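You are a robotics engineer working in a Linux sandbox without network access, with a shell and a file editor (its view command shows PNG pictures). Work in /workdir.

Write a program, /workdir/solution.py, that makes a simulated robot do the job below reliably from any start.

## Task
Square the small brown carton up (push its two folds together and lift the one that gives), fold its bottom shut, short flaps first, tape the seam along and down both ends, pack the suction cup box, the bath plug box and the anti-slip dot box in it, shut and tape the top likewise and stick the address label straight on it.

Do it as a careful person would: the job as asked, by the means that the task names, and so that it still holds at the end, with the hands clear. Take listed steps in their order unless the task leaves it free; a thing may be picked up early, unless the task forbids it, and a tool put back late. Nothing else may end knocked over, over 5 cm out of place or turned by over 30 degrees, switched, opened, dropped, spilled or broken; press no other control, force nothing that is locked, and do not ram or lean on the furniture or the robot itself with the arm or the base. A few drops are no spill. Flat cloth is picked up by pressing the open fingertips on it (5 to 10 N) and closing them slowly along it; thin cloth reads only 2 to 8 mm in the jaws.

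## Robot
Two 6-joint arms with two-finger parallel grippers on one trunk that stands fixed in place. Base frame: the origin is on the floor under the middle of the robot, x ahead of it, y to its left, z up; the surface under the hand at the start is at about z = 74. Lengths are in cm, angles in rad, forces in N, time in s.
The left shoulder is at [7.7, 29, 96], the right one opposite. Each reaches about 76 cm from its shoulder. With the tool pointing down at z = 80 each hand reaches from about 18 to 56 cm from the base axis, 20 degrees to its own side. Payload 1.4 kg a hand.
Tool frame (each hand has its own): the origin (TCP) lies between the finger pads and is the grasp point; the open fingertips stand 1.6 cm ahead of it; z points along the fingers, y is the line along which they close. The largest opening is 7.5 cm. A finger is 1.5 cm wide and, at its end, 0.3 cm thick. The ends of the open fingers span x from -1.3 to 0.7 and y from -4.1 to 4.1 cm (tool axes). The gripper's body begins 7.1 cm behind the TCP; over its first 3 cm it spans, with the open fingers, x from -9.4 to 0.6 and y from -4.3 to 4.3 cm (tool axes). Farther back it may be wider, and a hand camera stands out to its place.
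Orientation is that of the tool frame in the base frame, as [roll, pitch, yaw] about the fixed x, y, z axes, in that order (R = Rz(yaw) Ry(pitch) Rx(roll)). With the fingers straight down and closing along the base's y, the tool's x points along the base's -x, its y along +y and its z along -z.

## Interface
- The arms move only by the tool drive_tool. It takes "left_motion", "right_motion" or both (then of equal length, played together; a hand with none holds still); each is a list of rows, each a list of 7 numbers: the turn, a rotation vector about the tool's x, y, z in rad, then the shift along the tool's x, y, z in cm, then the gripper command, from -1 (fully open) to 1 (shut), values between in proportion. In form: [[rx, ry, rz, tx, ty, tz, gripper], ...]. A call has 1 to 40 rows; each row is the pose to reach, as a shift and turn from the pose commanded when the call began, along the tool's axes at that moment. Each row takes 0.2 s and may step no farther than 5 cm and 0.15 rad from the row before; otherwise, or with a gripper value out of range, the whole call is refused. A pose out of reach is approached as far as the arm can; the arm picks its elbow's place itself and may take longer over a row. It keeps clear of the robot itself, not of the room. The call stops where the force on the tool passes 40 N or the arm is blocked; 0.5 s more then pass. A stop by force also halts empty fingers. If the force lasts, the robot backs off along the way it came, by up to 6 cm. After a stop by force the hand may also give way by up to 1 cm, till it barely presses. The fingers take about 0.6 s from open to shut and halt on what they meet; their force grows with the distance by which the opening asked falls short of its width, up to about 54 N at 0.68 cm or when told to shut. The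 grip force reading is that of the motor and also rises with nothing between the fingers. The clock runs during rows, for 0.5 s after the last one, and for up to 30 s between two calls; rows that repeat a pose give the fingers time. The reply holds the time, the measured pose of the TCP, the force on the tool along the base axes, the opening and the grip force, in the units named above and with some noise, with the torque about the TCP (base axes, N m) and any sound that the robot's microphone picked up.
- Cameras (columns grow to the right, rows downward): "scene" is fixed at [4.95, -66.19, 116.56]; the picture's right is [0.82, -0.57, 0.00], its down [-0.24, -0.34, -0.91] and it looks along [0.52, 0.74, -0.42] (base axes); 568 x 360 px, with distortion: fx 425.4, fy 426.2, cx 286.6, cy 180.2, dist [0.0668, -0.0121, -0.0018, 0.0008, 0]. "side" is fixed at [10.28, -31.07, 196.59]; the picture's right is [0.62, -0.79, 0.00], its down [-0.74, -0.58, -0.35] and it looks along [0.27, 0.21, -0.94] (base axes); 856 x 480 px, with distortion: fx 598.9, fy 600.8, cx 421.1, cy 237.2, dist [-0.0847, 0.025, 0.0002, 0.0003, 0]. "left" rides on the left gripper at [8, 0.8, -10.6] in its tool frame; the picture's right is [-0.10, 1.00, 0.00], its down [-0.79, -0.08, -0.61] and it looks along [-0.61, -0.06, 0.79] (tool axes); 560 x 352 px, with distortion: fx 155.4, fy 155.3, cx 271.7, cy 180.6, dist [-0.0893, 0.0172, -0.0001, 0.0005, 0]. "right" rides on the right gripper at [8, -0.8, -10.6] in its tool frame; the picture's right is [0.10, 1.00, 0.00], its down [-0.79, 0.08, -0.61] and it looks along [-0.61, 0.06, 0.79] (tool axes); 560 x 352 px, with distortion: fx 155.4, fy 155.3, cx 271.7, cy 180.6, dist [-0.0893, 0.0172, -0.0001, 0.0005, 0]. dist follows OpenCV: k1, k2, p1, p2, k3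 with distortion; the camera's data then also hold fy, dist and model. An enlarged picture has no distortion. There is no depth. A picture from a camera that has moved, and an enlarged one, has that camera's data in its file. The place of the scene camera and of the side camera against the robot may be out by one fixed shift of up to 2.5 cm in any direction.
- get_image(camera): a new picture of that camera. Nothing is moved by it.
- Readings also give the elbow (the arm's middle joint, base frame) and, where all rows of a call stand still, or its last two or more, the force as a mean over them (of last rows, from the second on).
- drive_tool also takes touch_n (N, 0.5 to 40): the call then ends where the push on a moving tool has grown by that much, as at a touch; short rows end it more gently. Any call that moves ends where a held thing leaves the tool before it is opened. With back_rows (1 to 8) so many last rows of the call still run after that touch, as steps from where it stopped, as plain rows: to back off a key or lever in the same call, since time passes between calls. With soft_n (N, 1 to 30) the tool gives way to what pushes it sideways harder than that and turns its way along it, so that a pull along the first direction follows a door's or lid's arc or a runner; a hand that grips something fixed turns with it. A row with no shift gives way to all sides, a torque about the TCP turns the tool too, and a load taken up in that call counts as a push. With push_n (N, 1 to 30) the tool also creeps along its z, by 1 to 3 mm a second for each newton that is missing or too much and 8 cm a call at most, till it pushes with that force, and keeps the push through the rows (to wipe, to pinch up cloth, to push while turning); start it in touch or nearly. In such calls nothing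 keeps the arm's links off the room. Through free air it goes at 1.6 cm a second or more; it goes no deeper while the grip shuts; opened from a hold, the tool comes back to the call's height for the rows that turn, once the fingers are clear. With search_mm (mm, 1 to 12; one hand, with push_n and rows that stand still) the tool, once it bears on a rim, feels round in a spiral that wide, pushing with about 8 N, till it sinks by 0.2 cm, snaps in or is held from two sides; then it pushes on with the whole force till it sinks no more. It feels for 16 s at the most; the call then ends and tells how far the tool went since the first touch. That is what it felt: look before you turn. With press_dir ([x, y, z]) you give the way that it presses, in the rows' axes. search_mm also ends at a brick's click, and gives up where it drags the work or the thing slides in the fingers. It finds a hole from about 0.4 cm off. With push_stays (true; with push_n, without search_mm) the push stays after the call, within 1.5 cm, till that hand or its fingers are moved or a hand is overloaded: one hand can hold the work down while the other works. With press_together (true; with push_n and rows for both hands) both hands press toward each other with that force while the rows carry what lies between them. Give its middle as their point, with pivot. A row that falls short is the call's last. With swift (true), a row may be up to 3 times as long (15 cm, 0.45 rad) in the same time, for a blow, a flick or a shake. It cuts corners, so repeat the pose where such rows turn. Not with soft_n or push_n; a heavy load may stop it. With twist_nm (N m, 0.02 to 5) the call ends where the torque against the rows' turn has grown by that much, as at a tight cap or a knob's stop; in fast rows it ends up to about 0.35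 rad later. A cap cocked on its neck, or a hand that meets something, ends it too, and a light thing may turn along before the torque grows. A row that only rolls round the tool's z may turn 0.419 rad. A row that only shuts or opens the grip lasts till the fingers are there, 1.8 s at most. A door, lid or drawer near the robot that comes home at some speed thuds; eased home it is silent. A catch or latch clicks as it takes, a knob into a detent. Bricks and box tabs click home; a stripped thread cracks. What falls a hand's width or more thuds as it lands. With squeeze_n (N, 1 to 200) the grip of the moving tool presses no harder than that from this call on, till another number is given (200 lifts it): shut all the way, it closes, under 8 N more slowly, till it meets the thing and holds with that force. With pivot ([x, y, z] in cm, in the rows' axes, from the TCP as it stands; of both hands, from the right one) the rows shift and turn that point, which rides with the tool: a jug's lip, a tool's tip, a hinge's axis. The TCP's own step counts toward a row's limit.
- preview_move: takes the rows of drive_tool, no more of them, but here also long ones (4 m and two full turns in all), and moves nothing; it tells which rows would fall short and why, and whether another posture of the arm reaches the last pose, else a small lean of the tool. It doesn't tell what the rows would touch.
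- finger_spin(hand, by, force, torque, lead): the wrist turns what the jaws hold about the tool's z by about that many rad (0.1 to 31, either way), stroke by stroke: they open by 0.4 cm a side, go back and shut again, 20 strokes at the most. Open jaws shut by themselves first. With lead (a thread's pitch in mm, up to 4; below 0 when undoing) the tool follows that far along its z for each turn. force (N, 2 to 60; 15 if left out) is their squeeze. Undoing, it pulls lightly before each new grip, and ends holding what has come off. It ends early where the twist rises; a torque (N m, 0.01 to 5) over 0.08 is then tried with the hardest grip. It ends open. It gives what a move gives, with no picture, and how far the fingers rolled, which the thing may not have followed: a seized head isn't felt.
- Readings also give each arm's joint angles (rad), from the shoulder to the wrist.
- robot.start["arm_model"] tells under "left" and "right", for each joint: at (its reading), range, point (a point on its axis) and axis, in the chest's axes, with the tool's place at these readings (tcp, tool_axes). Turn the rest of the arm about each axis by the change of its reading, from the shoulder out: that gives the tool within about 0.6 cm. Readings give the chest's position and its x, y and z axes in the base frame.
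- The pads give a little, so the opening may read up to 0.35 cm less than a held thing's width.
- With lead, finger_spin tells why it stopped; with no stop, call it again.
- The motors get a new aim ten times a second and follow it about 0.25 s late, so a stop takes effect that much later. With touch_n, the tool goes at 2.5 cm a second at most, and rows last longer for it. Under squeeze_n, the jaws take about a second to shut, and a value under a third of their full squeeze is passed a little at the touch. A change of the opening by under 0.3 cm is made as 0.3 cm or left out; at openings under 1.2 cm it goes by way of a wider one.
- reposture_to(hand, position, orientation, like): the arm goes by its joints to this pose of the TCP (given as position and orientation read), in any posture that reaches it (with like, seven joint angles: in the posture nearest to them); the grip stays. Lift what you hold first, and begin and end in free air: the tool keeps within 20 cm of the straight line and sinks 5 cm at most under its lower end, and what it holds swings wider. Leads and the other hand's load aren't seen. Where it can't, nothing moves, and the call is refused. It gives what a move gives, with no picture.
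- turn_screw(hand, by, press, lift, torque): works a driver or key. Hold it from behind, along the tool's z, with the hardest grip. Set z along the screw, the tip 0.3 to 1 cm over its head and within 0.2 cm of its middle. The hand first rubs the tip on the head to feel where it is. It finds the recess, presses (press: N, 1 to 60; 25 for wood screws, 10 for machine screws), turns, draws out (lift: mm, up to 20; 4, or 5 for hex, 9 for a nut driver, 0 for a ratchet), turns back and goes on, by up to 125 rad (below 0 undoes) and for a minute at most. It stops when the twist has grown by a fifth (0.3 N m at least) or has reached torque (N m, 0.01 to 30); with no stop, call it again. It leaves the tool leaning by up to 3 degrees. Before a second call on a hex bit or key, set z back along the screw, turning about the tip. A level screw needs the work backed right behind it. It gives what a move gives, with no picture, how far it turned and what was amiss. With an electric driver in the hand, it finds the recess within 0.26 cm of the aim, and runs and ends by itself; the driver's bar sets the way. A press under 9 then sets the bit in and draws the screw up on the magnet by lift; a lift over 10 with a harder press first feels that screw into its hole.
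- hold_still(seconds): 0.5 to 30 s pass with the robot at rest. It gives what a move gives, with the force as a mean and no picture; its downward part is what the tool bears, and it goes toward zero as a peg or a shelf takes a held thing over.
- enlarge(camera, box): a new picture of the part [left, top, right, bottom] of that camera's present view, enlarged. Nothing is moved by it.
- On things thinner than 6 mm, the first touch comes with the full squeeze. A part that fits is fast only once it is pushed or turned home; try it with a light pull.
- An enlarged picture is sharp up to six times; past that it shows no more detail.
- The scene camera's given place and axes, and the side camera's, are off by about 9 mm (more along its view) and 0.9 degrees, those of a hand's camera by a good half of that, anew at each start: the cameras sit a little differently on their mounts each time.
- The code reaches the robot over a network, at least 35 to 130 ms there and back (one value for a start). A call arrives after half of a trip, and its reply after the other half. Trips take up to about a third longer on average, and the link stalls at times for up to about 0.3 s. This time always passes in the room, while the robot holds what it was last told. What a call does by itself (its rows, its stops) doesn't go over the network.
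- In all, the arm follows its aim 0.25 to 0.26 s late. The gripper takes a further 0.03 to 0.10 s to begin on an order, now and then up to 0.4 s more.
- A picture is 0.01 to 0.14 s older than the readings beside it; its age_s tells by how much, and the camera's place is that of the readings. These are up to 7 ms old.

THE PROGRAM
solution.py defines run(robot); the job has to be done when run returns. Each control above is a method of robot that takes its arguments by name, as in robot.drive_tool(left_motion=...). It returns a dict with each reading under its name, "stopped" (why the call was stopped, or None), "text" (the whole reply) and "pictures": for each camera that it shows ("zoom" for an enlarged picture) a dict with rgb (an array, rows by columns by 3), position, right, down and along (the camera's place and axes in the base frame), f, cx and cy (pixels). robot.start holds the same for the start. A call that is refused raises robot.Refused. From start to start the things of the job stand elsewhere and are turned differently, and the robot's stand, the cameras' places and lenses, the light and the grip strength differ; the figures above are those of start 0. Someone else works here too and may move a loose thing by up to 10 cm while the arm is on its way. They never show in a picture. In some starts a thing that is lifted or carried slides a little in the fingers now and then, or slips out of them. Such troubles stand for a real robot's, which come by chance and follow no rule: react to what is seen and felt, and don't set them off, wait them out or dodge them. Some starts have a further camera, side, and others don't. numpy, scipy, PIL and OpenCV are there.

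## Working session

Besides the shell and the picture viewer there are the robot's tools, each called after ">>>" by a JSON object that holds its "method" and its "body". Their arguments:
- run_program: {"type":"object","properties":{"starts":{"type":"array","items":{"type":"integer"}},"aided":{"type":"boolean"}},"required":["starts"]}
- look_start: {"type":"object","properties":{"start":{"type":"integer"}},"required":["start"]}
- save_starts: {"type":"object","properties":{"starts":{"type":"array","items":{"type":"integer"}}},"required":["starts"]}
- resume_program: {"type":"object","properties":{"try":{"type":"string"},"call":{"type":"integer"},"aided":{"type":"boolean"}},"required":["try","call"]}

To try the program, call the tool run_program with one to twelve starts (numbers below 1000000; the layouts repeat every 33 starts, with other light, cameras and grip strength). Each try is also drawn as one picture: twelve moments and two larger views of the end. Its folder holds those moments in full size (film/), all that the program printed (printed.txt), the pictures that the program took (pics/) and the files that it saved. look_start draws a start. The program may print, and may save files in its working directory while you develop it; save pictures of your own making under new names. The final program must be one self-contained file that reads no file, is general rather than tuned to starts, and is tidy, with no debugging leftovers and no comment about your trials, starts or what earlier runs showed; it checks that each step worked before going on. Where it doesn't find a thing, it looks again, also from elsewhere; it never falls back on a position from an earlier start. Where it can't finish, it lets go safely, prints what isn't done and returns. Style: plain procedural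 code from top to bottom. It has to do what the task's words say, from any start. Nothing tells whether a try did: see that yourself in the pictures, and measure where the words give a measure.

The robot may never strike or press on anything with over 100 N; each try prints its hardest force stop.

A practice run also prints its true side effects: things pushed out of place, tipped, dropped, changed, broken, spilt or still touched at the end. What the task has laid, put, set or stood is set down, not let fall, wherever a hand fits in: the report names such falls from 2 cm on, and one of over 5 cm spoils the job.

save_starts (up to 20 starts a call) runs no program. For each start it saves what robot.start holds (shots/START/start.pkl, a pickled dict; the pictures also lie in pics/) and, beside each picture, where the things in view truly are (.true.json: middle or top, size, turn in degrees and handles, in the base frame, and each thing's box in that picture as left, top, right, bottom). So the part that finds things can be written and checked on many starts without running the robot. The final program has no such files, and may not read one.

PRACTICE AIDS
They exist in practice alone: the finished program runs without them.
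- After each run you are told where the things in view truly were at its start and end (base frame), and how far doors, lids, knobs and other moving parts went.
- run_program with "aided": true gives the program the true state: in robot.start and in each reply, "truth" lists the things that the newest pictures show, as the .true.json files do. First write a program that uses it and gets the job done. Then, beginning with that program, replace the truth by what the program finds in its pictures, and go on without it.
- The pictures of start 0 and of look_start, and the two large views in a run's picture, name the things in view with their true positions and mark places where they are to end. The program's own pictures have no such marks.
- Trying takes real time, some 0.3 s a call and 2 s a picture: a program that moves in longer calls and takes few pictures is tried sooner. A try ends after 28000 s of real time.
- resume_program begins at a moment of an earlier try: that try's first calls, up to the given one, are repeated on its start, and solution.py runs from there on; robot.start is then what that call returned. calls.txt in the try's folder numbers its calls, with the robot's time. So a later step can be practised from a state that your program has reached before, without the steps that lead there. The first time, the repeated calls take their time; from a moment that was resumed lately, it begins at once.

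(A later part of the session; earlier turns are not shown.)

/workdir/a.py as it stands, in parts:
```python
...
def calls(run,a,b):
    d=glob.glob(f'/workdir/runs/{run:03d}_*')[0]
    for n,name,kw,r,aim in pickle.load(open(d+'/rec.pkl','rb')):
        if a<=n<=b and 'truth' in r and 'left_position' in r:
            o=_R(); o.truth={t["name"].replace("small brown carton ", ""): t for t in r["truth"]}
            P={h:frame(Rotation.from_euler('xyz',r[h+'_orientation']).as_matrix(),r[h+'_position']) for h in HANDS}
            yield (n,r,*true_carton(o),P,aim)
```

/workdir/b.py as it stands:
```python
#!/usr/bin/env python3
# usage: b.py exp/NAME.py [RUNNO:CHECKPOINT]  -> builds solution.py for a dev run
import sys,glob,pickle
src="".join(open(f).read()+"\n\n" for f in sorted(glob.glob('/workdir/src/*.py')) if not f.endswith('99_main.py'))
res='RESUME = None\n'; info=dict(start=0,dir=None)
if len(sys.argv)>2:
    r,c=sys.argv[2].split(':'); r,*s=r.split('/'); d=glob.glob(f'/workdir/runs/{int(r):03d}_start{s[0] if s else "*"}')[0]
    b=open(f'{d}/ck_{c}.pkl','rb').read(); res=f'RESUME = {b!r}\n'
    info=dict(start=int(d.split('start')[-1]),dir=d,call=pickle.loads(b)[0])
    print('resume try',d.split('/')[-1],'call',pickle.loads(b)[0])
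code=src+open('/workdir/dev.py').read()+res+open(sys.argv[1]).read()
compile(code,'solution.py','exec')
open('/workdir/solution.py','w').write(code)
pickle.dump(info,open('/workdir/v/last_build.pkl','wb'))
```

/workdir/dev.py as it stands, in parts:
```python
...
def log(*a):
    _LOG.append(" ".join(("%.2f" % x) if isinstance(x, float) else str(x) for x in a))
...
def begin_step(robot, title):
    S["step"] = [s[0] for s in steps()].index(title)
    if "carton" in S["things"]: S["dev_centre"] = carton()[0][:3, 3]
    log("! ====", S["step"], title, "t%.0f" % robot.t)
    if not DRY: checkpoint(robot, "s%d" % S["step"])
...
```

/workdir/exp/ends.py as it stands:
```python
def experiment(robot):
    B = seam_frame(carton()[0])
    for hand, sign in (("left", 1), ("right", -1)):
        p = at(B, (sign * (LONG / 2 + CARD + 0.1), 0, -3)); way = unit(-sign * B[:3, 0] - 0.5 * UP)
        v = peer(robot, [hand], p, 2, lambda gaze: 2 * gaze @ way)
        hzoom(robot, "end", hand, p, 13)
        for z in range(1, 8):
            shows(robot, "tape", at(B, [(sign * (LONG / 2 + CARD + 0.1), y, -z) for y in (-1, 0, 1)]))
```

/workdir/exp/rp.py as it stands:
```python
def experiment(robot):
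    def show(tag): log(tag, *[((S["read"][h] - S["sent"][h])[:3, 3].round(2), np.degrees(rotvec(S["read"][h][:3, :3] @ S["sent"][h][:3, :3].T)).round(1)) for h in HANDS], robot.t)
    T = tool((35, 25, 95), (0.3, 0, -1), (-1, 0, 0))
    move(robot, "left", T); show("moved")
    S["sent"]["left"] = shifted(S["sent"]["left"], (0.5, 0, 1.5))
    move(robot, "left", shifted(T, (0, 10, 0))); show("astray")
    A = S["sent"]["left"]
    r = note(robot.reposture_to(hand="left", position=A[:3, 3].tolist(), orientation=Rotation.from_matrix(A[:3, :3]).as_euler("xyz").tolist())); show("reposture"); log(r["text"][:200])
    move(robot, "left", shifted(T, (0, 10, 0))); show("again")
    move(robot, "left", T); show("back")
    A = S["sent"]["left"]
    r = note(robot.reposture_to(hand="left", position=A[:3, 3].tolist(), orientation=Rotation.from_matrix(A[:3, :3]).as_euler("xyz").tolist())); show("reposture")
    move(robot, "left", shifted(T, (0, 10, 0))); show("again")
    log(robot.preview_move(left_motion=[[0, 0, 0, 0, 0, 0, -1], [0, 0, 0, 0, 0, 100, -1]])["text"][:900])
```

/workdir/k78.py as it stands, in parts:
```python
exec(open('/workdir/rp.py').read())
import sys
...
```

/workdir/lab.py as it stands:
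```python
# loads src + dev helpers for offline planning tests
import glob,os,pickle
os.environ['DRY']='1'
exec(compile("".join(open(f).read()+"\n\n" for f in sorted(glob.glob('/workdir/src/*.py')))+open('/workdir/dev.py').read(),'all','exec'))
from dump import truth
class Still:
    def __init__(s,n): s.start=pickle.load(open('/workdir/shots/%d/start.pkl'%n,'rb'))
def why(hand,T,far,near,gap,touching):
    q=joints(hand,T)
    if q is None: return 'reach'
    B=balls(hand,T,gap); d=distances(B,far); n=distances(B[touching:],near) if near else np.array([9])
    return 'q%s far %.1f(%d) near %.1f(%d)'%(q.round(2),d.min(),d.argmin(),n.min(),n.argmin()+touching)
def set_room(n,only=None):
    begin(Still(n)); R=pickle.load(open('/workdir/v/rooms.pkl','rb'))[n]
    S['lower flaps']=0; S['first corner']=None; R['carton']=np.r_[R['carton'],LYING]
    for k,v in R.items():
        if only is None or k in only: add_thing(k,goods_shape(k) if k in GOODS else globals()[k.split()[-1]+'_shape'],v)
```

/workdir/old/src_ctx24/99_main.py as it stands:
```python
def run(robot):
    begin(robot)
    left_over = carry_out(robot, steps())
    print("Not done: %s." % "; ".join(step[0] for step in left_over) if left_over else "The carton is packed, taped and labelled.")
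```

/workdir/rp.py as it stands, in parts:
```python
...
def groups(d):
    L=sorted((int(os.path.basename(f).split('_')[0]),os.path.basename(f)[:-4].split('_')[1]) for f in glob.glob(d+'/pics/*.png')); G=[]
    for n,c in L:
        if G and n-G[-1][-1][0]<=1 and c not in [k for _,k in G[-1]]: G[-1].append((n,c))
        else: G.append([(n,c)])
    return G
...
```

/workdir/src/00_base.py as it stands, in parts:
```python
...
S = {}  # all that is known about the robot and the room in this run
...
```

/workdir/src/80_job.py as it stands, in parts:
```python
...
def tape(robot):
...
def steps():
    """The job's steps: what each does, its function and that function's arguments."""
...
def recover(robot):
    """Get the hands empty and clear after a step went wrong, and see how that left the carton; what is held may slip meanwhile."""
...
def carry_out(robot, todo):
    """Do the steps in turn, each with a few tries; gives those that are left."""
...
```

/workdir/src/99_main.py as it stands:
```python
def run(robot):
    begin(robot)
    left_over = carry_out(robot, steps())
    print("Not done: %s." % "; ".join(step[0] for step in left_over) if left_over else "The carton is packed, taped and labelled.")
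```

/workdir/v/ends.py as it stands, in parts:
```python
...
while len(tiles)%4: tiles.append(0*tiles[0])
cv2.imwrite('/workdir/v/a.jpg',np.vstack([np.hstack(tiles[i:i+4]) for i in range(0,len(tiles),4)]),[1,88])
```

```bash
cd /workdir && cat > exp/tp.py <<'E'
def experiment(robot):
    left = carry_out(robot, steps()[S.get("step", 0):4])
    for k in range(2):
        try:
            begin_step(robot, "tape the bottom"); tape(robot); break
        except Failed as e:
            log("!! FAILED", e); recover(robot)
E
./b.py exp/tp.py
```

```text
(no output)
```

>>> {"method": "run_program", "body": {"starts": [440], "aided": true}}

```text
start 440: the program ran to its end; ended at 730 s after 389 calls; force stops 0; side effects: none; picture: runs/104_start440/film.png
truly, at the start (base frame, cm): small brown carton middle [38.3, -19.3, 74.2], turned -151.0 degrees; suction cup box middle [46.7, 2.6, 75.8], turned -143.0 degrees; small brown carton inside top [36.2, -15.4, 81.8], turned -151.0 degrees; bath plug box middle [57.1, -7.0, 75.5], turned -61.0 degrees; anti-slip dot box middle [60.4, 8.6, 75.3], turned 169.0 degrees; address label middle [64.3, -14.4, 81.5], turned -137.0 degrees; small brown carton left wall middle [41.4, -17.7, 74.8], turned to 2.0 degrees (shut 90.0, open 0.0); small brown carton front top flap middle [42.6, -27.1, 74.2], turned to 0.0 degrees (shut 90.0, open 0.0); small brown carton back wall middle [25.2, -26.5, 75.1], turned to 178.0 degrees (shut 90.0, open 0.0); small brown carton left top flap middle [45.5, -25.1, 74.8], turned to 0.0 degrees (shut 90.0, open 0.0); small brown carton back top flap middle [29.5, -34.3, 75.1], turned to 0.0 degrees (shut 90.0, open 0.0); small brown carton front bottom flap middle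 [34.1, -11.6, 74.2], turned to 0.0 degrees (shut 90.0, open 0.0); small brown carton left bottom flap middle [37.3, -10.2, 74.8], turned to 0.0 degrees (shut 90.0, open 0.0); small brown carton back bottom flap middle [20.9, -18.8, 75.1], turned to 0.0 degrees (shut 90.0, open 0.0); leaflet middle [50.9, -46.9, 87.3], turned -136.0 degrees; label feeder middle [66.6, -16.8, 77.7], turned -137.0 degrees
truly, at the end (base frame, cm): small brown carton middle [34.2, -11.6, 86.6], turned -49.0 degrees; suction cup box middle [59.0, 16.9, 75.8], turned 151.0 degrees; small brown carton inside top [40.0, -6.6, 91.1], turned -49.0 degrees; bath plug box middle [59.7, -2.4, 75.5], turned -29.0 degrees; anti-slip dot box middle [56.1, 6.3, 75.3], turned 165.0 degrees; address label middle [64.3, -14.4, 81.5], turned -137.0 degrees; small brown carton front bottom flap middle [37.1, -9.1, 91.7], turned to 90.4 degrees (shut 90.0, open 0.0); small brown carton right bottom flap middle [45.1, -12.3, 90.9], turned to 96.2 degrees (shut 90.0, open 0.0); small brown carton right wall middle [47.5, -15.3, 86.6], turned to 87.4 degrees (shut 90.0, open 0.0); door lever middle [55.4, 44.2, 102.1], turned to -0.0 degrees (shut 0.0, open 40.0); leaflet middle [50.9, -46.9, 87.3], turned -136.0 degrees; small brown carton front top flap middle [34.2, -11.6, 77.8], turned to 0.0 degrees (shut 90.0, open 0.0); small brown carton back bottom flap middle [43.3, -4.6, 91.7], turned to 90.5 degrees (shut 90.0, open 0.0); door middle [34.7, 64.3, 99.9], turned to 0.0 degrees (shut 0.0, open 100.0); small brown carton right top flap middle [47.5, -15.3, 78.2], turned to -0.0 degrees (shut 90.0, open 0.0); small brown carton left bottom flap middle [35.2, -1.4, 91.0], turned to 95.6 degrees (shut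 90.0, open 0.0)
truly, parts that move: small brown carton left wall turns from 90 (shut) to 0 (open) degrees: 2 at the start, 2 to 135 on the way, 87.4 at the end; small brown carton front top flap turns from 90 (shut) to 0 (open) degrees: 0 at the start, -2.9 to 4 on the way, 0 at the end; small brown carton back wall turns from 90 (shut) to 0 (open) degrees: 178 at the start, 45 to 178 on the way, 92.6 at the end; small brown carton left top flap turns from 90 (shut) to 0 (open) degrees: 0 at the start, 0 to 1.6 on the way, 1.4 at the end; small brown carton back top flap turns from 90 (shut) to 0 (open) degrees: 0 at the start, 0 to 7.4 on the way, 0.7 at the end; small brown carton front bottom flap turns from 90 (shut) to 0 (open) degrees: 0 at the start, -3.6 to 90.5 on the way, 90.4 at the end; small brown carton left bottom flap turns from 90 (shut) to 0 (open) degrees: 0 at the start, 0 to 163.8 on the way, 95.6 at the end; small brown carton back bottom flap turns from 90 (shut) to 0 (open) degrees: 0 at the start, -7.8 to 90.5 on the way, 90.5 at the end
Could not fold the short bottom flaps: the fingers missed the bath plug box.
Could not fold the short bottom flaps: the bath plug box is out of reach.
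```

```bash
cd /workdir; grep -n "roll \[\|heard\|FAILED\|straddle\|ck \|grip" runs/104_start440/log.txt | tail -90 | cut -c1-170
```

```text
1:! ==== 0 find the things t0 ck s0 call 0
8:! found roll [([84.0, -15.0, -47.0], np.float64(0.78), np.float64(0.38))]
9:! found other roll [([86.0, -1.0, -40.0], np.float64(0.76), np.float64(0.35))]
16:! found roll [([86.0, -2.0, -40.0], np.float64(0.78), np.float64(0.35))]
17:! found other roll [([84.0, -15.0, -44.0], np.float64(0.76), np.float64(0.31))]
24:! ==== 1 square the carton up t44 ck s1 call 27
29:#38 t84 gripped L p[46.   2.7 76.9] e[-0.3  0.1 -0.3] a0.7 F[1 0 0] g5.1
32:#65 t116 gripped R p[56.4 -7.  76.3] e[0.  0.  0.1] a0.3 F[-1 -1 -1] g5.9
38:#98 t161 gripped L p[47.2  4.9 77.1] e[ 0.2 -0.3  0.3] a0.7 F[-2  0  0] g5.1
56:! ==== 2 fold the short bottom flaps t234 ck s2 call 139
60:#149 t258 gripped L p[58.3  0.8 78.3] e[ 1.5 -0.5  2.8] a4.1 F[-2  0  2] g0.0
61:!! FAILED fold the short bottom flaps the fingers missed the bath plug box
71:!! FAILED fold the short bottom flaps the bath plug box is out of reach
95:! ==== 3 fold the long bottom flaps t405 ck s3 call 211
109:! ==== 4 tape the bottom t440 ck s4 call 236
111:#246 t464 gripped R p[ 10.3 -58.   76.5] e[ 0.1 -0.1  0. ] a0.2 F[0 0 0] g2.2
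113:#268 t485 gripped R p[  9.8 -55.2  76.4] e[-0.  -0.1 -0. ] a0.9 F[ 0 -1  1] g2.2
114:! straddle (8, 30, 1) 1.20
115:  straddle at [ 8.89  0.27 -0.04]
118:#283 see in hand [ 0.  -2.9] [ 0.1  0.1  0.  -0.5] s54 n82 d0.89 ck ready0 call 283
119:#284 roll [-13.5  -5.    0.    0.    0. ] -> [-13.2   0.4  -5.2] 0 gun [0.4 0.2 0.3] box [ 0.1 -0.5]
120:   #285 drive_tool heard: rip
121:#285 roll [-12.5  -4.8   0.    7.    0. ] -> [-12.4   0.1  -4.9] 0 gun [0.  0.3 0.5] box [ 0.1 -0.5]
122:#286 roll [-12.5  -2.8   0.    6.5   0. ] -> [-12.4   0.2  -3.2] 0 gun [0.1 0.2 0.4] box [ 0.2 -0.4]
123:#287 roll [-12.5  -0.6   0.    3.    0. ] -> [-12.8   0.   -0.6] -0 gun [0.3 0.2 0.4] box [ 0.1 -0.5]
124:#288 roll [-12.5  -0.    0.    2.8   0. ] -> [-12.4  -0.    0.2] 0 gun [0.3 0.2 0.3] box [ 0.1 -0.5]
125:#289 roll [-12.5  -0.    0.    2.8   0.7] -> [-12.   -0.4   0.7] 1 gun [0.3 0.3 0.3] box [ 0.1 -0.5]
126:#290 roll [-12.5  -0.    0.    2.8   1.4] -> [-10.1  -0.3   1. ] 3 gun [0.4 0.2 0.3] box [ 0.1 -0.5]
127:   #291 drive_tool heard: snap, rip
128:#291 roll [-3.   1.2  0.   2.  -7. ] -> [-1.2  0.4  0.9] 3 gun [0.5 0.2 0.5] box [ 0.1 -0.5]
129:   #296 drive_tool heard: snap, rip, rip, rip
130:#296 roll [  8.    1.2 -48.    0.   -7. ] -> [7.6 0.1 1.1] -49 gun [ 0.4  0.4 -0.2] box [ 0.1 -0.5]
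131:#297 roll [ 11.5   1.2 -48.    0.   -4. ] -> [10.9  0.3  1.2] -49 gun [ 0.6  0.4 -0.4] box [ 0.1 -0.5]
132:#298 roll [ 12.    1.2 -48.    0.   -4. ] -> [12.6  0.3 -0.3] -47 gun [ 0.5  0.4 -0.5] box [ 0.1 -0.5]
133:#300 roll [ 12.5  -3.5 -48.   -6.   -1. ] -> [11.8  0.3 -3.3] -49 gun [ 0.8  0.5 -0.3] box [-0.  -0.5]
134:   #301 drive_tool heard: snap, rip
135:#301 roll [ 12.5  -5.  -48.   -6.    0. ] -> [11.8  0.1 -4.4] -49 gun [ 0.7  0.4 -0.4] box [-0.  -0.5]
136:#302 roll [ 12.5  -5.  -48.   -6.   -1. ] -> [11.9  0.4 -5.1] -49 gun [ 0.7  0.5 -0.4] box [-0.  -0.5]
137:#304 roll [ 13.  -5. -48.   0.   0.] -> [13.1 -0.1 -4.9] -48 gun [ 0.3  0.3 -0.5] box [-0.  -0.5]
138:#305 roll [ 19.5  -5.  -18.    0.    0. ] -> [19.4  0.1 -5. ] -18 gun [ 0.5  0.3 -0.3] box [-0.  -0.5]
139:   #306 drive_tool heard: snap
140:#306 roll [ 19.5   6.  -10.    0.    0. ] -> [19.4 -0.2  5.9] -10 gun [ 1.2  0.5 -0.2] box [-0.  -0.5]
142:!! FAILED the tape does not hold the seam
144:! ==== 4 tape the bottom t588 ck s4 call 324
148:#334 t624 gripped R p[  9.6 -56.3  76.5] e[ 0.  -0.1  0. ] a0.1 F[-1  1 -1] g2.2
149:! straddle (8, 30, 1) 1.20
150:  straddle at [ 9.86  0.48 -0.06]
153:#349 see in hand [ 0.  -3.1] [ 0.1  0.2  0.  -0.5] s57 n96 d0.89 ck ready0 call 349
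154:#350 roll [-13.5  -5.    0.    0.    0. ] -> [-13.2   0.1  -5.1] 1 gun [0.5 0.1 0.3] box [ 0.1 -0.5]
155:   #351 drive_tool heard: rip
156:#351 roll [-12.5  -4.9   0.    7.    0. ] -> [-12.4   0.1  -4.7] 0 gun [0.1 0.2 0.4] box [ 0.1 -0.5]
157:#352 roll [-12.5  -2.8   0.    6.5   0. ] -> [-12.5   0.3  -3.2] 0 gun [0.2 0.1 0.4] box [ 0.1 -0.5]
158:#353 roll [-12.5  -0.6   0.    3.    0. ] -> [-12.8   0.2  -0.7] -0 gun [0.3 0.1 0.4] box [ 0.1 -0.5]
159:#354 roll [-12.5   0.    0.    2.8   0. ] -> [-12.3   0.1   0.2] 0 gun [0.3 0.2 0.4] box [ 0.1 -0.5]
160:#355 roll [-12.5   0.    0.    2.8   0.7] -> [-10.9  -0.2   0.9] 2 gun [0.4 0.1 0.3] box [ 0.1 -0.5]
161:#356 roll [-12.5   0.    0.    2.8   1.4] -> [-9.6 -0.1  1. ] 4 gun [0.4 0.2 0.3] box [ 0.1 -0.5]
162:   #357 drive_tool heard: snap
163:#357 roll [-3.   1.2  0.   2.  -7. ] -> [-1.2  0.4  0.8] 3 gun [0.5 0.1 0.4] box [ 0.1 -0.5]
164:   #362 drive_tool heard: rip, rip, rip
165:#362 roll [  8.    1.2 -48.    0.   -7. ] -> [7.7 0.3 1.1] -49 gun [ 0.5  0.4 -0.2] box [ 0.1 -0.4]
166:#363 roll [ 11.5   1.2 -48.    0.   -4. ] -> [11.3  0.4  1. ] -49 gun [ 0.6  0.3 -0.4] box [ 0.1 -0.4]
167:#364 roll [ 12.    1.2 -48.    0.   -4. ] -> [12.5  0.6 -0.8] -47 gun [ 0.5  0.3 -0.4] box [ 0.1 -0.4]
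168:#366 roll [ 12.5  -3.5 -48.   -6.   -1. ] -> [11.8  0.4 -3.5] -49 gun [ 0.8  0.4 -0.4] box [ 0.1 -0.5]
169:   #367 drive_tool heard: snap, rip
170:#367 roll [ 12.5  -5.  -48.   -6.    0. ] -> [11.8  0.2 -4.5] -48 gun [ 0.7  0.5 -0.3] box [ 0.1 -0.5]
171:#369 roll [ 13.  -5. -48.   0.   0.] -> [13.1 -0.  -4.9] -47 gun [ 0.4  0.3 -0.4] box [ 0.1 -0.5]
172:#370 roll [ 19.5  -5.  -18.    0.    0. ] -> [19.3  0.3 -5. ] -18 gun [ 0.5  0.3 -0.3] box [ 0.1 -0.5]
173:   #371 drive_tool heard: snap
174:#371 roll [ 19.5   6.  -10.    0.    0. ] -> [19.6  0.2  6. ] -10 gun [ 1.1  0.5 -0.2] box [ 0.1 -0.5]
176:!! FAILED the tape does not hold the seam
```

```bash
cd /workdir && cp old/final_103.py solution.py && python - <<'E'
import glob,re,collections
rows=[]
for f in sorted(glob.glob('runs/0[7-9]*/log.txt')+glob.glob('runs/1*/log.txt')):
    cur=None; snap=False
    for l in open(f):
        if 'heard' in l and 'snap' in l: snap=True
        m=re.match(r'#(\d+) roll \[(.*?)\] -> \[(.*?)\] (-?\d+)',l)
        if not m: continue
        k=[float(x) for x in m[2].split()]; p=[float(x) for x in m[3].split()]; t=int(m[4])
        if k[0]==-13.5: cur=dict(f=f[5:17],top=None,end=[],s=[]); rows.append(cur); snap=False
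        if cur is None: continue
        if k[0]==-3: cur['top']=(t,p[2])
        if k[0]>=12.4 and k[0]<14: cur['end'].append((p[2],t))
        if snap: cur['s'].append((k[0],k[1]))
        snap=False
rows=[r for r in rows if r['top'] and r['end']]
print(len(rows))
c=collections.defaultdict(lambda:[0,0])
for r in rows:
    c[r['top'][0]][0]+=1; c[r['top'][0]][1]+=any(s[0] in(-3,8) for s in r['s'])
print(sorted(c.items()))
print(collections.Counter(s for r in rows for s in r['s']))
for r in rows:
    if any(11<s[0]<14 or s==(19.5,-5) for s in r['s']): print(r)
print(collections.Counter(min(r['end']) for r in rows).most_common(12))
E
python - <<'E'
exec(open('/workdir/rp.py').read())
G=groups('/workdir/runs/103_start440')
L=[b[0][0] for a,b in zip(G,G[1:]) if b[0][0]-a[-1][0]>22 and 250<b[0][0]<800]; print(L)
d='/workdir/runs/103_start440/pics/'; out=[]
for n in L[-6:]:
    im=cv2.imread(d+'%03d_scene.png'%n)
    if im is None: im=np.zeros((360,568,3),np.uint8)
    h,w=im.shape[:2]
    c=cv2.resize(im[int(h*.28):int(h*.70),int(w*.40):int(w*.70)],(400,350),interpolation=cv2.INTER_CUBIC); cv2.putText(c,str(n),(5,20),0,.7,(0,255,255),2); out.append(c)
while len(out)<6: out.append(out[0]*0)
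cv2.imwrite('/workdir/v/a.jpg',np.vstack([np.hstack(out[:3]),np.hstack(out[3:])]))
E
sed -n 102,142p src/60_tape.py
```

```text
117
[(-4, [1, 0]), (-2, [1, 0]), (-1, [1, 1]), (1, [5, 1]), (2, [41, 1]), (3, [66, 7]), (4, [2, 1])]
Counter({(19.5, 6.0): 112, (12.5, -5.0): 11, (-3.0, 1.2): 10, (-12.5, -2.8): 6, (-12.5, -4.7): 4, (8.0, 1.2): 3, (19.5, -5.0): 2, (19.5, 10.0): 1, (-12.5, -4.9): 1, (-12.5, -1.5): 1, (-12.5, -4.8): 1, (-12.5, -5.0): 1, (-12.5, -4.6): 1, (12.5, -3.5): 1, (-12.5, -4.0): 1})
{'f': '070_start147', 'top': (3, 1.1), 'end': [(-2.1, -48), (-4.9, -48), (-5.0, -47)], 's': [(12.5, -5.0), (19.5, 6.0)]}
{'f': '070_start147', 'top': (2, 1.1), 'end': [(-2.1, -49), (-4.6, -48), (-5.6, -49), (-5.0, -47)], 's': [(12.5, -5.0), (19.5, 6.0)]}
{'f': '070_start149', 'top': (3, 1.1), 'end': [(-2.1, -48), (-4.7, -48), (-5.8, -48), (-5.0, -47)], 's': [(12.5, -5.0), (19.5, 6.0)]}
{'f': '070_start149', 'top': (3, 1.0), 'end': [(-1.8, -48), (-4.7, -48), (-5.7, -48), (-5.1, -47)], 's': [(12.5, -5.0), (19.5, 6.0)]}
{'f': '071_start168', 'top': (2, 1.2), 'end': [(-3.9, -48), (-5.1, -48), (-5.0, -47)], 's': [(12.5, -5.0), (19.5, 6.0)]}
{'f': '071_start171', 'top': (3, 1.1), 'end': [(-3.7, -49), (-5.0, -49), (-5.0, -48)], 's': [(12.5, -5.0), (19.5, 6.0)]}
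{'f': '071_start173', 'top': (1, 1.3), 'end': [(-3.9, -48), (-5.0, -48), (-5.0, -48)], 's': [(-12.5, -4.9), (-12.5, -1.5), (12.5, -5.0), (19.5, 6.0)]}
{'f': '071_start173', 'top': (3, 1.2), 'end': [(-3.8, -48), (-4.9, -48), (-5.0, -47)], 's': [(19.5, -5.0)]}
{'f': '075_start265', 'top': (2, 1.3), 'end': [(-3.5, -48), (-4.4, -48), (-5.0, -48), (-4.7, -47)], 's': [(-12.5, -2.8), (12.5, -5.0), (19.5, 6.0)]}
{'f': '075_start284', 'top': (3, 0.9), 'end': [(-4.1, -48), (-5.2, -48), (-5.5, -48)], 's': [(-12.5, -4.7), (12.5, -5.0), (19.5, 6.0)]}
{'f': '083_start341', 'top': (3, 1.1), 'end': [(-3.5, -48), (-4.8, -48), (-4.9, -47)], 's': [(12.5, -3.5), (19.5, 6.0)]}
{'f': '084_start377', 'top': (2, 1.5), 'end': [(-4.0, -49), (-5.2, -49), (-5.1, -48)], 's': [(19.5, -5.0)]}
{'f': '104_start440', 'top': (3, 0.9), 'end': [(-3.3, -49), (-4.4, -49), (-5.1, -49), (-4.9, -48)], 's': [(-3.0, 1.2), (8.0, 1.2), (12.5, -5.0), (19.5, 6.0)]}
{'f': '104_start440', 'top': (3, 0.8), 'end': [(-3.5, -49), (-4.5, -48), (-4.9, -47)], 's': [(-3.0, 1.2), (12.5, -5.0), (19.5, 6.0)]}
[((-4.9, -48), 18), ((-5.0, -48), 15), ((-4.9, -47), 11), ((-5.0, -47), 10), ((-4.8, -47), 10), ((-4.8, -48), 9), ((-4.7, -48), 5), ((-5.1, -48), 4), ((-5.6, -48), 3), ((-5.4, -48), 3), ((-4.7, -47), 3), ((-5.7, -48), 2)]
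[391, 481, 546, 610, 672]
def straddle(B, hold, height):
    along, lean, sign = hold
    return B @ tool((along, 0, height), (-sin(lean), 0, -cos(lean)), (sign, 0, 0), TIP)


def plan_straddle(B, near):
    """The worth and the hold of the best way for the left hand to keep both flaps shut while the tape is begun."""
    far, options = fixtures("gun"), [(-9.0, None)]
    gun = balls("right", rolling(B, 0, ROLLER_RADIUS, 0) @ WORKING_GRIP, 2.2, GUN_LOAD)
    for hold in product((6, 8), range(0, 51, 10), (1, -1)):
        spare = min(margin("left", straddle(B, hold, 7), far, near, 7.5), margin("left", straddle(B, hold, 0), far, None, 5))
        if spare > 0:
            options.append((min(spare, 1.5, between(gun, balls("left", straddle(B, hold, 0), 5)) / 2) - hold[1] / 100, hold))
    return max(options)


def taping_room(C, theta):
    """The room to spare for both hands while a seam is taped."""
    B, far, near = seam_frame(C), fixtures("gun"), packed(carton_blocks(C, theta, [90] * 4))
    spare = min(margin("right", rolling(B, *key) @ WORKING_GRIP, far, None, 2.2, load=GUN_LOAD) for key in RUN)
    return spare if spare < 0 else min(spare, plan_straddle(B, near)[0], plan_beside(B, near)[0])


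def beside(B, hold, height):
    """The left hand's two fingertips on the far flap, clear of the gun's lane."""
    along, out, sign, splay, lean = hold
    return B @ tool((along, -out, height), (-sin(lean), sin(splay) * cos(lean), -cos(splay) * cos(lean)), (0, sign, 0), TIP)


def plan_beside(B, near):
    """The room to spare and the hold beside the lane that keeps farthest from the gun's run and the room."""
    far, options = fixtures("gun"), []
    right = np.vstack([balls("right", rolling(B, *key) @ WORKING_GRIP, 2.2, GUN_LOAD) for key in RUN[2:]])
    for hold in [(along, out, sign, splay, lean) for along in (0, 3, 6) for out in (5, 6) for sign in (1, -1) for splay in (15, 30, 45) for lean in (0, 15, 30, 45)]:
        T = beside(B, hold, 0)
        spare = margin("left", T, far, near, 0.0)
        if spare > 0.3:
            spare = min(spare + 0.5, margin("left", beside(B, hold, 4), far, near, 0.0) + 0.5, between(right, balls("left", T, 0.0)), 2.0)
            options.append((spare - hold[1] / 3 - (hold[3] + hold[4]) / 100, spare, hold))
    return max(options, default=(0, -9, None))[1:]
```

View /workdir/v/a.jpg

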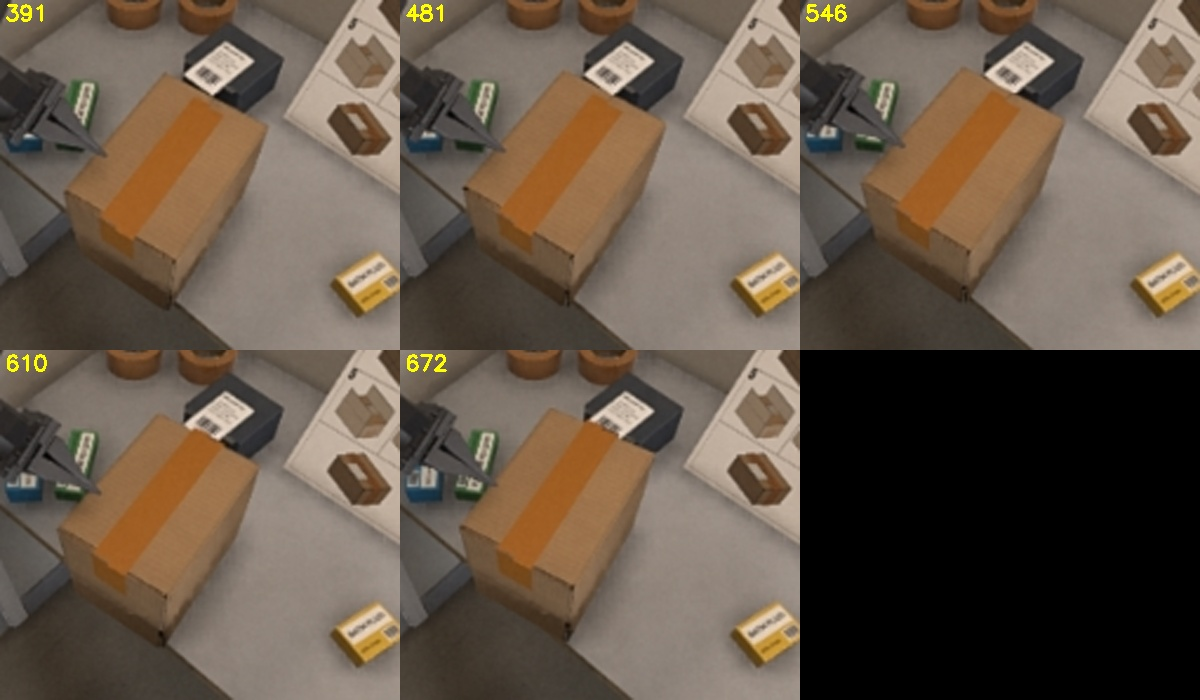

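```bash
cd /workdir && ls runs/104_start440/film | tr '\n' ' '; ls runs/104_start440/pics | tail -5 | tr '\n' ' '; for d in 075_start265 075_start284 071_start168 071_start171; do echo; echo $d $(grep -B0 -A1 "heard: .*snap" runs/$d/log.txt | grep "12.5  -5.  -48" | cut -c1-6) $(ls runs/$d/film 2>/dev/null | tr '\n' ' ') $(ls runs/$d/pics 2>/dev/null | wc -l); done; python - <<'E'
import cv2,numpy as np,glob
out=[]
for cam in ('scene','side'):
    f=sorted(glob.glob('/workdir/runs/104_start440/pics/*_%s.png'%cam))[-1]; im=cv2.imread(f); h,w=im.shape[:2]
    if cam=='scene': im=im[int(h*.28):int(h*.70),int(w*.40):int(w*.70)]
    out.append(cv2.resize(im,(int(500*im.shape[1]/im.shape[0]),500),interpolation=cv2.INTER_CUBIC))
cv2.imwrite('/workdir/v/a.jpg',np.hstack(out))
E
```

```text
00_0s.png 01_78s.png 02_111s.png 03_154s.png 04_218s.png 05_315s.png 06_420s.png 07_471s.png 08_509s.png 09_588s.png 10_648s.png 11_730s.png 411_right.png 412_left.json 412_left.png 413_side.json 413_side.png 
075_start265 #528 r 00_0s.png 01_132s.png 02_403s.png 03_586s.png 04_750s.png 05_861s.png 06_961s.png 07_1011s.png 08_1118s.png 09_1200s.png 10_1257s.png 11_1332s.png 464

075_start284 #509 r 00_0s.png 01_120s.png 02_346s.png 03_530s.png 04_642s.png 05_779s.png 06_834s.png 07_930s.png 08_980s.png 09_1055s.png 10_1113s.png 11_1184s.png 458

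071_start168 #467 r 00_0s.png 01_106s.png 02_183s.png 03_323s.png 04_460s.png 05_540s.png 06_642s.png 07_717s.png 08_769s.png 09_839s.png 10_873s.png 11_962s.png 418

071_start171 #429 r 00_0s.png 01_95s.png 02_198s.png 03_307s.png 04_415s.png 05_517s.png 06_589s.png 07_704s.png 08_730s.png 09_798s.png 10_834s.png 11_895s.png 382
```

View /workdir/v/a.jpg

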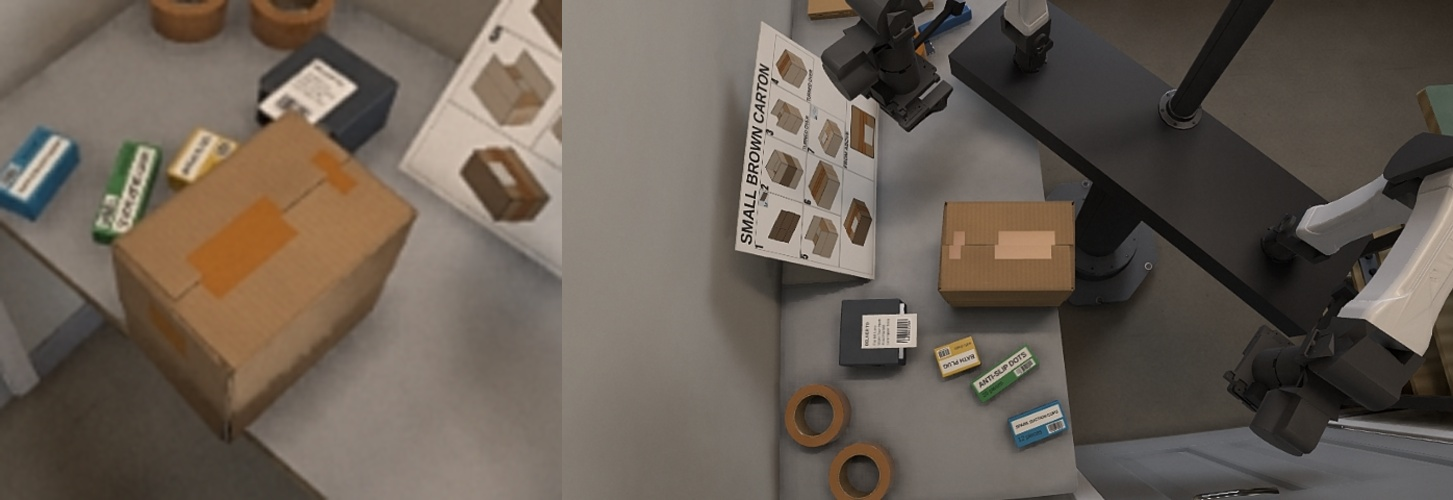

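```bash
cd /workdir && python - <<'E'
import glob,re,collections
rows=[]
for f in sorted(glob.glob('runs/07[1-9]*/log.txt')+glob.glob('runs/0[89]*/log.txt')+glob.glob('runs/1*/log.txt')):
    cur=None; h=''
    for l in open(f):
        if 'heard' in l: h+=''.join({'rip':'r','snap':'S'}.get(w,'') for w in re.findall(r'\w+',l.split('heard:')[1]))
        m=re.match(r'#(\d+) roll \[(.*?)\] -> \[(.*?)\] (-?\d+)',l)
        if not m: continue
        k=[float(x) for x in m[2].split()]; p=[float(x) for x in m[3].split()]
        if k[0]==-13.5: cur=dict(f=f[5:8]+'/'+f[14:17],s=collections.defaultdict(str),p={}); rows.append(cur); h=''
        if cur is None: continue
        st='a' if k[0]==-12.5 and k[3]==7 else 'b' if k[3]==6.5 else 'c' if k[3]==3 else 'd' if k[3]==2.8 else 'e' if k[0]==-3 else 'f' if k[0]==8 else 'g' if k[0]==11.5 else 'h' if k[0]==12 else 'i' if k[0]==12.5 and k[1]>-4.5 else 'j' if k[0]==12.5 else 'k'
        cur['s'][st]+=h; cur['p'][st]=p; h=''
c=collections.defaultdict(list)
for r in rows:
    if 'k' in r['p'] and 'j' in r['p']: c['|'.join('%-4s'%r['s'][k] for k in 'abcdefghijk')].append(r['f'])
print('   '+'|'.join('%-4s'%k for k in 'abcdefghijk'))
for k,v in sorted(c.items(),key=lambda x:('S' in x[0][:-5],-len(x[1]))): print('%2d'%len(v),k,v[0])
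E
cat > v/strips.py <<'E'
import sys
exec(open('/workdir/rp.py').read())
out=[]
for d in sorted(glob.glob('/workdir/runs/%s_start*'%sys.argv[1])):
    G=groups(d); C=[l.split()[-1] for l in open(d+'/calls.txt') if l[0].isdigit()]
    L=[b for a,b in zip(G,G[1:-1]) if b[0][0]-a[-1][0]>22 and 'right' in [c for _,c in a]]
    print(d[-3:],[b[0][0] for b in L])
E
python v/strips.py 103; cat v/ends.py
```

```text
   a   |b   |c   |d   |e   |f   |g   |h   |i   |j   |k   
 8 r   |r   |r   |    |rr  |rrr |r   |    |r   |r   |S    074/248
 7 r   |    |r   |    |rrr |rrr |r   |    |r   |r   |S    071/171
 6 r   |    |r   |    |rr  |rrrr|r   |    |r   |r   |S    071/177
 6 r   |r   |r   |r   |rr  |rrr |r   |    |r   |r   |S    075/276
 6 r   |r   |r   |    |rrr |rrr |r   |    |r   |r   |S    075/276
 4     |r   |r   |    |rrr |rrr |r   |    |r   |r   |S    074/233
 3 r   |    |r   |    |rr  |rrr |r   |    |r   |r   |rS   071/172
 3 r   |    |r   |    |rr  |rrr |r   |    |r   |r   |S    073/224
 3     |r   |r   |    |rr  |rrrr|r   |    |r   |r   |S    074/232
 3 r   |r   |r   |    |rr  |rrrr|r   |    |r   |r   |S    074/240
 2 r   |r   |r   |    |rr  |rrr |r   |    |rr  |r   |S    075/271
 2 r   |r   |r   |    |rrr |rrr |r   |    |rr  |r   |S    084/366
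 1 r   |    |r   |    |rr  |rrrr|r   |    |r   |r   |rS   071/168
 1     |    |r   |    |rr  |rrrr|r   |    |rr  |    |S    071/169
 1 r   |    |r   |    |rr  |rrrrr|r   |    |r   |r   |S    071/169
 1 r   |    |r   |    |rr  |rrr |r   |    |    |    |S    071/173
 1 r   |    |r   |    |rr  |rrrrr|    |    |rr  |r   |S    073/209
 1 r   |    |r   |    |rr  |rrrr|r   |    |rr  |    |rS   073/212
 1 r   |    |r   |    |rrr |rrr |r   |    |rr  |r   |S    073/217
 1     |    |r   |    |rr  |rrr |r   |    |rr  |r   |S    073/219
 1 r   |    |    |    |rrr |rr  |r   |    |r   |r   |S    073/225
 1 r   |    |r   |r   |rr  |rrrr|r   |    |r   |r   |S    074/245
 1     |r   |r   |r   |rr  |rrr |r   |r   |rr  |    |S    075/266
 1 r   |r   |r   |    |rr  |rrrr|r   |    |rr  |    |S    075/278
 1 r   |r   |r   |    |rrr |rrr |r   |r   |r   |r   |S    075/280
 1 r   |r   |r   |r   |rr  |rrr |r   |    |rr  |    |S    075/292
 1 r   |r   |r   |    |rrr |rrrr|r   |    |r   |r   |S    083/341
 1     |r   |r   |    |rr  |rrrr|r   |r   |r   |r   |S    084/365
 1 r   |    |r   |r   |rr  |rrr |r   |    |r   |r   |S    084/372
 1 r   |r   |r   |    |rr  |rrrr|    |    |r   |r   |S    084/372
 1 r   |r   |r   |    |rr  |rrr |r   |    |rr  |    |S    084/377
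 1     |    |r   |r   |rr  |rrr |r   |    |    |    |S    084/377
 1 r   |r   |r   |r   |rrr |rrr |r   |    |r   |r   |S    084/381
 1 r   |r   |r   |    |rrr |rrrr|r   |    |rr  |    |S    084/393
 2 r   |Sr  |r   |    |rr  |rrrr|r   |    |r   |r   |S    074/232
 1 r   |    |r   |    |rr  |rr  |r   |    |rr  |Sr  |S    071/168
 1     |    |r   |    |Srr |rrrr|r   |    |rr  |    |S    071/169
 1 r   |    |r   |    |rr  |rrr |r   |    |rr  |Sr  |S    071/171
 1 rSrSr|    |Sr  |    |rr  |rrrr|r   |    |rr  |Sr  |S    071/173
 1 r   |    |    |    |r   |S   |    |    |    |    |     071/183
 1 r   |    |r   |    |Srr |rrr |r   |    |r   |r   |S    073/209
 1 r   |    |rr  |    |Srr |rrrr|r   |    |rr  |r   |S    073/209
 1 r   |    |r   |    |Srr |rrr |r   |r   |r   |r   |S    073/219
 1 rSr |    |r   |    |rr  |rrr |r   |    |rr  |    |S    073/220
 1 r   |    |r   |    |Sr  |S   |    |    |    |    |     073/226
 1 rSr |    |r   |    |rrr |rrr |r   |    |r   |r   |S    073/228
 1 rSr |    |r   |    |rr  |rrr |r   |    |rr  |r   |rS   073/229
 1 r   |Sr  |r   |    |rr  |rrr |r   |r   |r   |r   |S    074/232
 1 rSr |r   |r   |    |rr  |rrr |r   |    |r   |r   |S    074/248
 1 r   |Sr  |r   |    |rrr |rrr |r   |    |r   |rSr |S    075/265
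 1 rSr |r   |r   |    |rr  |rrr |r   |    |rr  |Sr  |S    075/284
 1 r   |Sr  |r   |    |rrr |rrr |r   |    |r   |r   |S    078/266
 1 r   |Sr  |r   |    |Srr |rrr |r   |    |rr  |    |S    079/266
 1 r   |r   |r   |    |rr  |rrr |    |    |Sr  |r   |S    083/341
 1 rSr |    |r   |r   |rr  |rrrr|r   |r   |rr  |    |S    084/365
 1     |r   |r   |    |Srrr|rrr |r   |    |r   |r   |S    084/372
 1     |r   |r   |    |Srr |rrr |r   |    |r   |r   |S    084/372
 1 rSr |r   |r   |    |rrr |rrr |r   |    |rr  |    |S    084/383
 1 r   |    |    |    |Sr  |Srrr|    |    |    |Sr  |S    104/440
 1 r   |    |    |    |S   |rrr |    |    |    |Sr  |S    104/440
430 [298, 617]
431 [273, 525]
432 [264, 571]
433 [220, 591]
434 []
435 [216, 513]
436 [241, 556]
437 [244, 543]
438 [276, 595]
439 [242, 540]
440 [391, 481, 546, 610, 672, 1027, 1090, 1155, 1218, 1281, 1362]
441 [264, 536]
# ends.py RUN : last pictures that the program itself took of the finished carton
import sys,glob,cv2,json,re,numpy as np
tiles=[]
for d in sorted(glob.glob('/workdir/runs/%03d_start*'%int(sys.argv[1]))):
    f=sorted(glob.glob(d+'/film/*.png'))[-1]; im=cv2.imread(f); h,w=im.shape[:2]
    t=cv2.resize(im[int(h*.25):int(h*.85),int(w*.27):int(w*.77)],(400,300),interpolation=cv2.INTER_CUBIC)
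    cv2.putText(t,d.split('start')[-1],(4,18),0,0.6,(0,255,255),2); tiles.append(t)
while len(tiles)%4: tiles.append(0*tiles[0])
cv2.imwrite('/workdir/v/a.jpg',np.vstack([np.hstack(tiles[i:i+4]) for i in range(0,len(tiles),4)]),[1,88])
```

```bash
cd /workdir && ls -ld --time-style=+%H:%M runs/103_start*/calls.txt runs/102_start*/calls.txt | awk '{print $6,$7}' | cut -c1-5,12-23 | tr '\n' ' '; echo; grep -h "see in hand.*ck ready" runs/08[3-7]*/log.txt runs/075*/log.txt | sed 's/.*see in hand//; s/ s[0-9].*//' | tr '\n' ';' | cut -c1-1400; echo; grep -n "^def see_grip" -A32 src/37_hold.py; sed -n 1,200p src/80_job.py | grep -n "def tape" -A14; cat >> v/strips.py <<'E'
    for b in (L if len(L)<3 else [L[4],L[-1]]):
        n=dict((c,k) for k,c in b).get('left')
        im=cv2.imread(d+'/pics/%03d_scene.png'%b[0][0]); h,w=im.shape[:2]
        hsv=cv2.cvtColor(im,cv2.COLOR_BGR2HSV); m=((hsv[...,0]>8)&(hsv[...,0]<20)&(hsv[...,1]>105)&(hsv[...,2]>60)).astype(np.float32)
        m[:,:w//4]=0; m[:,3*w//4:]=0; m[int(h*.8):]=0
        y,x=np.unravel_index(cv2.GaussianBlur(m,(0,0),30).argmax(),m.shape)
        t=cv2.resize(cv2.getRectSubPix(im,(190,150),(float(x),float(y-8))),(316,250),interpolation=cv2.INTER_CUBIC)
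        cv2.putText(t,'%s/%d'%(d[-3:],b[0][0]),(4,18),0,0.6,(0,255,255),2); out.append(t)
while len(out)%6: out.append(0*out[0])
cv2.imwrite('/workdir/v/a.jpg',np.vstack([np.hstack(out[i:i+6]) for i in range(0,len(out),6)]),[1,88])
E
python v/strips.py 103 >/dev/null
```

```text
00:00102_start418 00:00102_start419 00:00102_start420 00:00102_start421 00:00102_start422 00:00102_start423 00:00102_start424 00:00102_start425 00:00102_start426 00:00102_start427 00:00102_start428 00:00102_start429 00:00103_start430 00:00103_start431 00:00103_start432 00:00103_start433 00:00103_start434 00:00103_start435 00:00103_start436 00:00103_start437 00:00103_start438 00:00103_start439 00:00103_start440 00:00103_start441 
 [ 0.1 -0.3] [ 0.1  0.1  0.  -0.1]; [ 0.  -1.5] [ 0.  -0.   0.  -0.1]; [ 0.1 -0.7] [ 0.6  0.6  0.  -0. ]; [ 0.1 -0.3] [0.6 0.5 0.  0. ]; [ 0.1 -0.6] [ 0.4  0.5  0.  -0.1]; [ 0.1 -1.1] [ 0.4  0.6  0.  -0.1]; [ 0.  -1.2] [ 0.3  0.4  0.  -0.1]; [ 0.  -1.6] [0.1 0.1 0.  0. ]; [ 0.  -1.3] [ 0.2  0.2  0.  -0.1]; [ 0. -1.] [ 0.1  0.1  0.  -0. ]; [-0.  -0.4] [ 0.2  0.3  0.  -0.1]; [ 0.  -1.5] [ 0.   1.3 -0.   0.1]; [ 0.  -1.6] [ 0.7  0.4  0.  -0.3]; [ 0.  -0.6] [ 0.4  0.5 -0.  -0.1]; [-0.  -0.3] [-0.3  0.9 -0.   0.1]; [-0.  -1.1] [0.2 0.  0.  0.1]; [-0.  -1.4] [0.2 0.3 0.  0.2]; [ 0.  -0.8] [ 0.6  0.3  0.  -0.2]; [ 0.  -0.8] [0.5 0.7 0.  0.5]; [ 0.1 -0.2] [0.1 0.2 0.  0.1]; [0.1 0.3] [0.1 0.2 0.  0.1]; [ 0. -1.] [ 0.5  0.4  0.  -0.2]; [-0.  -1.5] [ 0.3  0.2  0.  -0. ]; [-0.2  0.2] [ 0.1  0.2  0.  -0. ]; [-0.   0.6] [ 0.3  0.7  0.  -0.1]; [0.  0.4] [ 0.6  0.5  0.  -0.1]; [ 0.  -0.4] [ 0.4  0.1  0.  -0. ]; [-0. -2.] [0.5 0.2 0.  0.2]; [-0.  -0.6] [0.1 0.9 0.  0.2]; [ 0.1 -1. ] [0.5 0.7 0.  0.1]; [ 0.  -0.8] [0.5 0.3 0.  0. ]; [ 0.1 -1.5] [0.8 0.5 0.  0. ]; [-0.  -0.3] [ 0.5  0.2  0.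  -0.2]; [ 0.1 -0.8] [ 0.6  0.2  0.  -0.2]; [0.1 0.1] [0.7 0.3 0.  0. ]; [0.1 0.3] [ 0.5  0.3  0.  -0. ]; [ 0.1 -1.7] [ 0.4  0.9  0.  -0.1]; [-0.1 -0.5] [-0.1  0.9 -0.   0. ]; [ 0.  -1.4] [ 0.   0.4 -0.   0.3]; [ 0.  -0.9] [0.2 0.6 0.  0.4]; [ 0.  -1.1] [0.2 0.3 0.  0.2]; [ 0.  -1.1] [0.1 0.4 0.  0.2]; [ 0.  -

106:def see_grip(robot, hand, least=0.0):
107-    """See how a held thing sits in the fingers; tells whether it has slid by more than `least` cm, and takes note of it then."""
108-    held, load = S["held"][hand], S["load"].pop(hand)
109-    views = [snapshot(robot, camera) for camera in S["cameras"] if camera != other(hand)]
110-    views = [dict(view, hidden=arms_in(view)) for view in views]
111-    S["load"][hand] = load
112-    T, parts = S["pose"][hand], [(inv(grip_of(hand)) @ inv(on_table(np.zeros(3))) @ P, half, kind) for P, half, kind in held["shape"](np.zeros(3))]
113-    guesses = [(1 - abs(rise) / 40, np.r_[0, 0, 0, T[2, :3] * rise]) for rise in ((0, -1.5, 1.5, -3) if held["name"] == "gun" else (0,))]
114-    best_fit(views, "in hand", lambda numbers: [(T @ nudge(numbers) @ P, half, kind) for P, half, kind in parts], guesses, (0.7, 4, 0.7, 0.7, 0.05, 0.7))
115-    keep_look(robot, "in hand", views, hand)  #DEV
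116-    seen = S["things"].pop("in hand")
117-    grip = held["grip"] @ inv(nudge(seen["numbers"]))
118-    slid = seen["share"] > 0.4 and np.linalg.norm((inv(grip) - inv(held["grip"]))[:3, 3]) > least
119-    if slid:
120-        held["grip"] = grip
121-    return slid
122-
123-
124-def release(robot, hand, gap):
125-    """Open the fingers; what they held counts as lying on the table under them."""
126-    held = S["held"].pop(hand)
127-    F = S["pose"][hand] @ inv(held["grip"])
128-    add_thing(held["name"], held["shape"], (*F[:2, 3], yaw_of(F[:3, 0])))
129-    del S["load"][hand]
130-    set_grip(robot, hand, gap_command(gap), squeeze_n=200)
131-
132-
133-def let_go(robot, hand):
134-    release(robot, hand, opening(S["held"][hand]["name"]))
135-    move(robot, hand, S["aim"][hand] @ frame(None, (0, 0, -5)))
136-
137-
138-def set_down(robot, hand, place):
69:def tape(robot):
70-    if "right" not in S["held"]:
71-        if numbers_of("carton")[LONG_FLAPS].min() < CREASED:
72-            shut_long_flaps(robot)
73-        make_workable(robot, [taping_room])
74-        fetch_gun(robot)
75-    tape_seam(robot)
76-
77-
78-def lay_down(robot):
79-    """Lay the carton on its side once its bottom is taped."""
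80-    if not S["lower flaps"]:
81-        S["lower flaps"], numbers_of("carton")[THETA:] = 90, (180 - carton()[1], 0, 0, 0, 0, UPSIDE_DOWN)
82-    look(robot, "carton")
83-    if carton()[0][2, 2] < -0.5:
```

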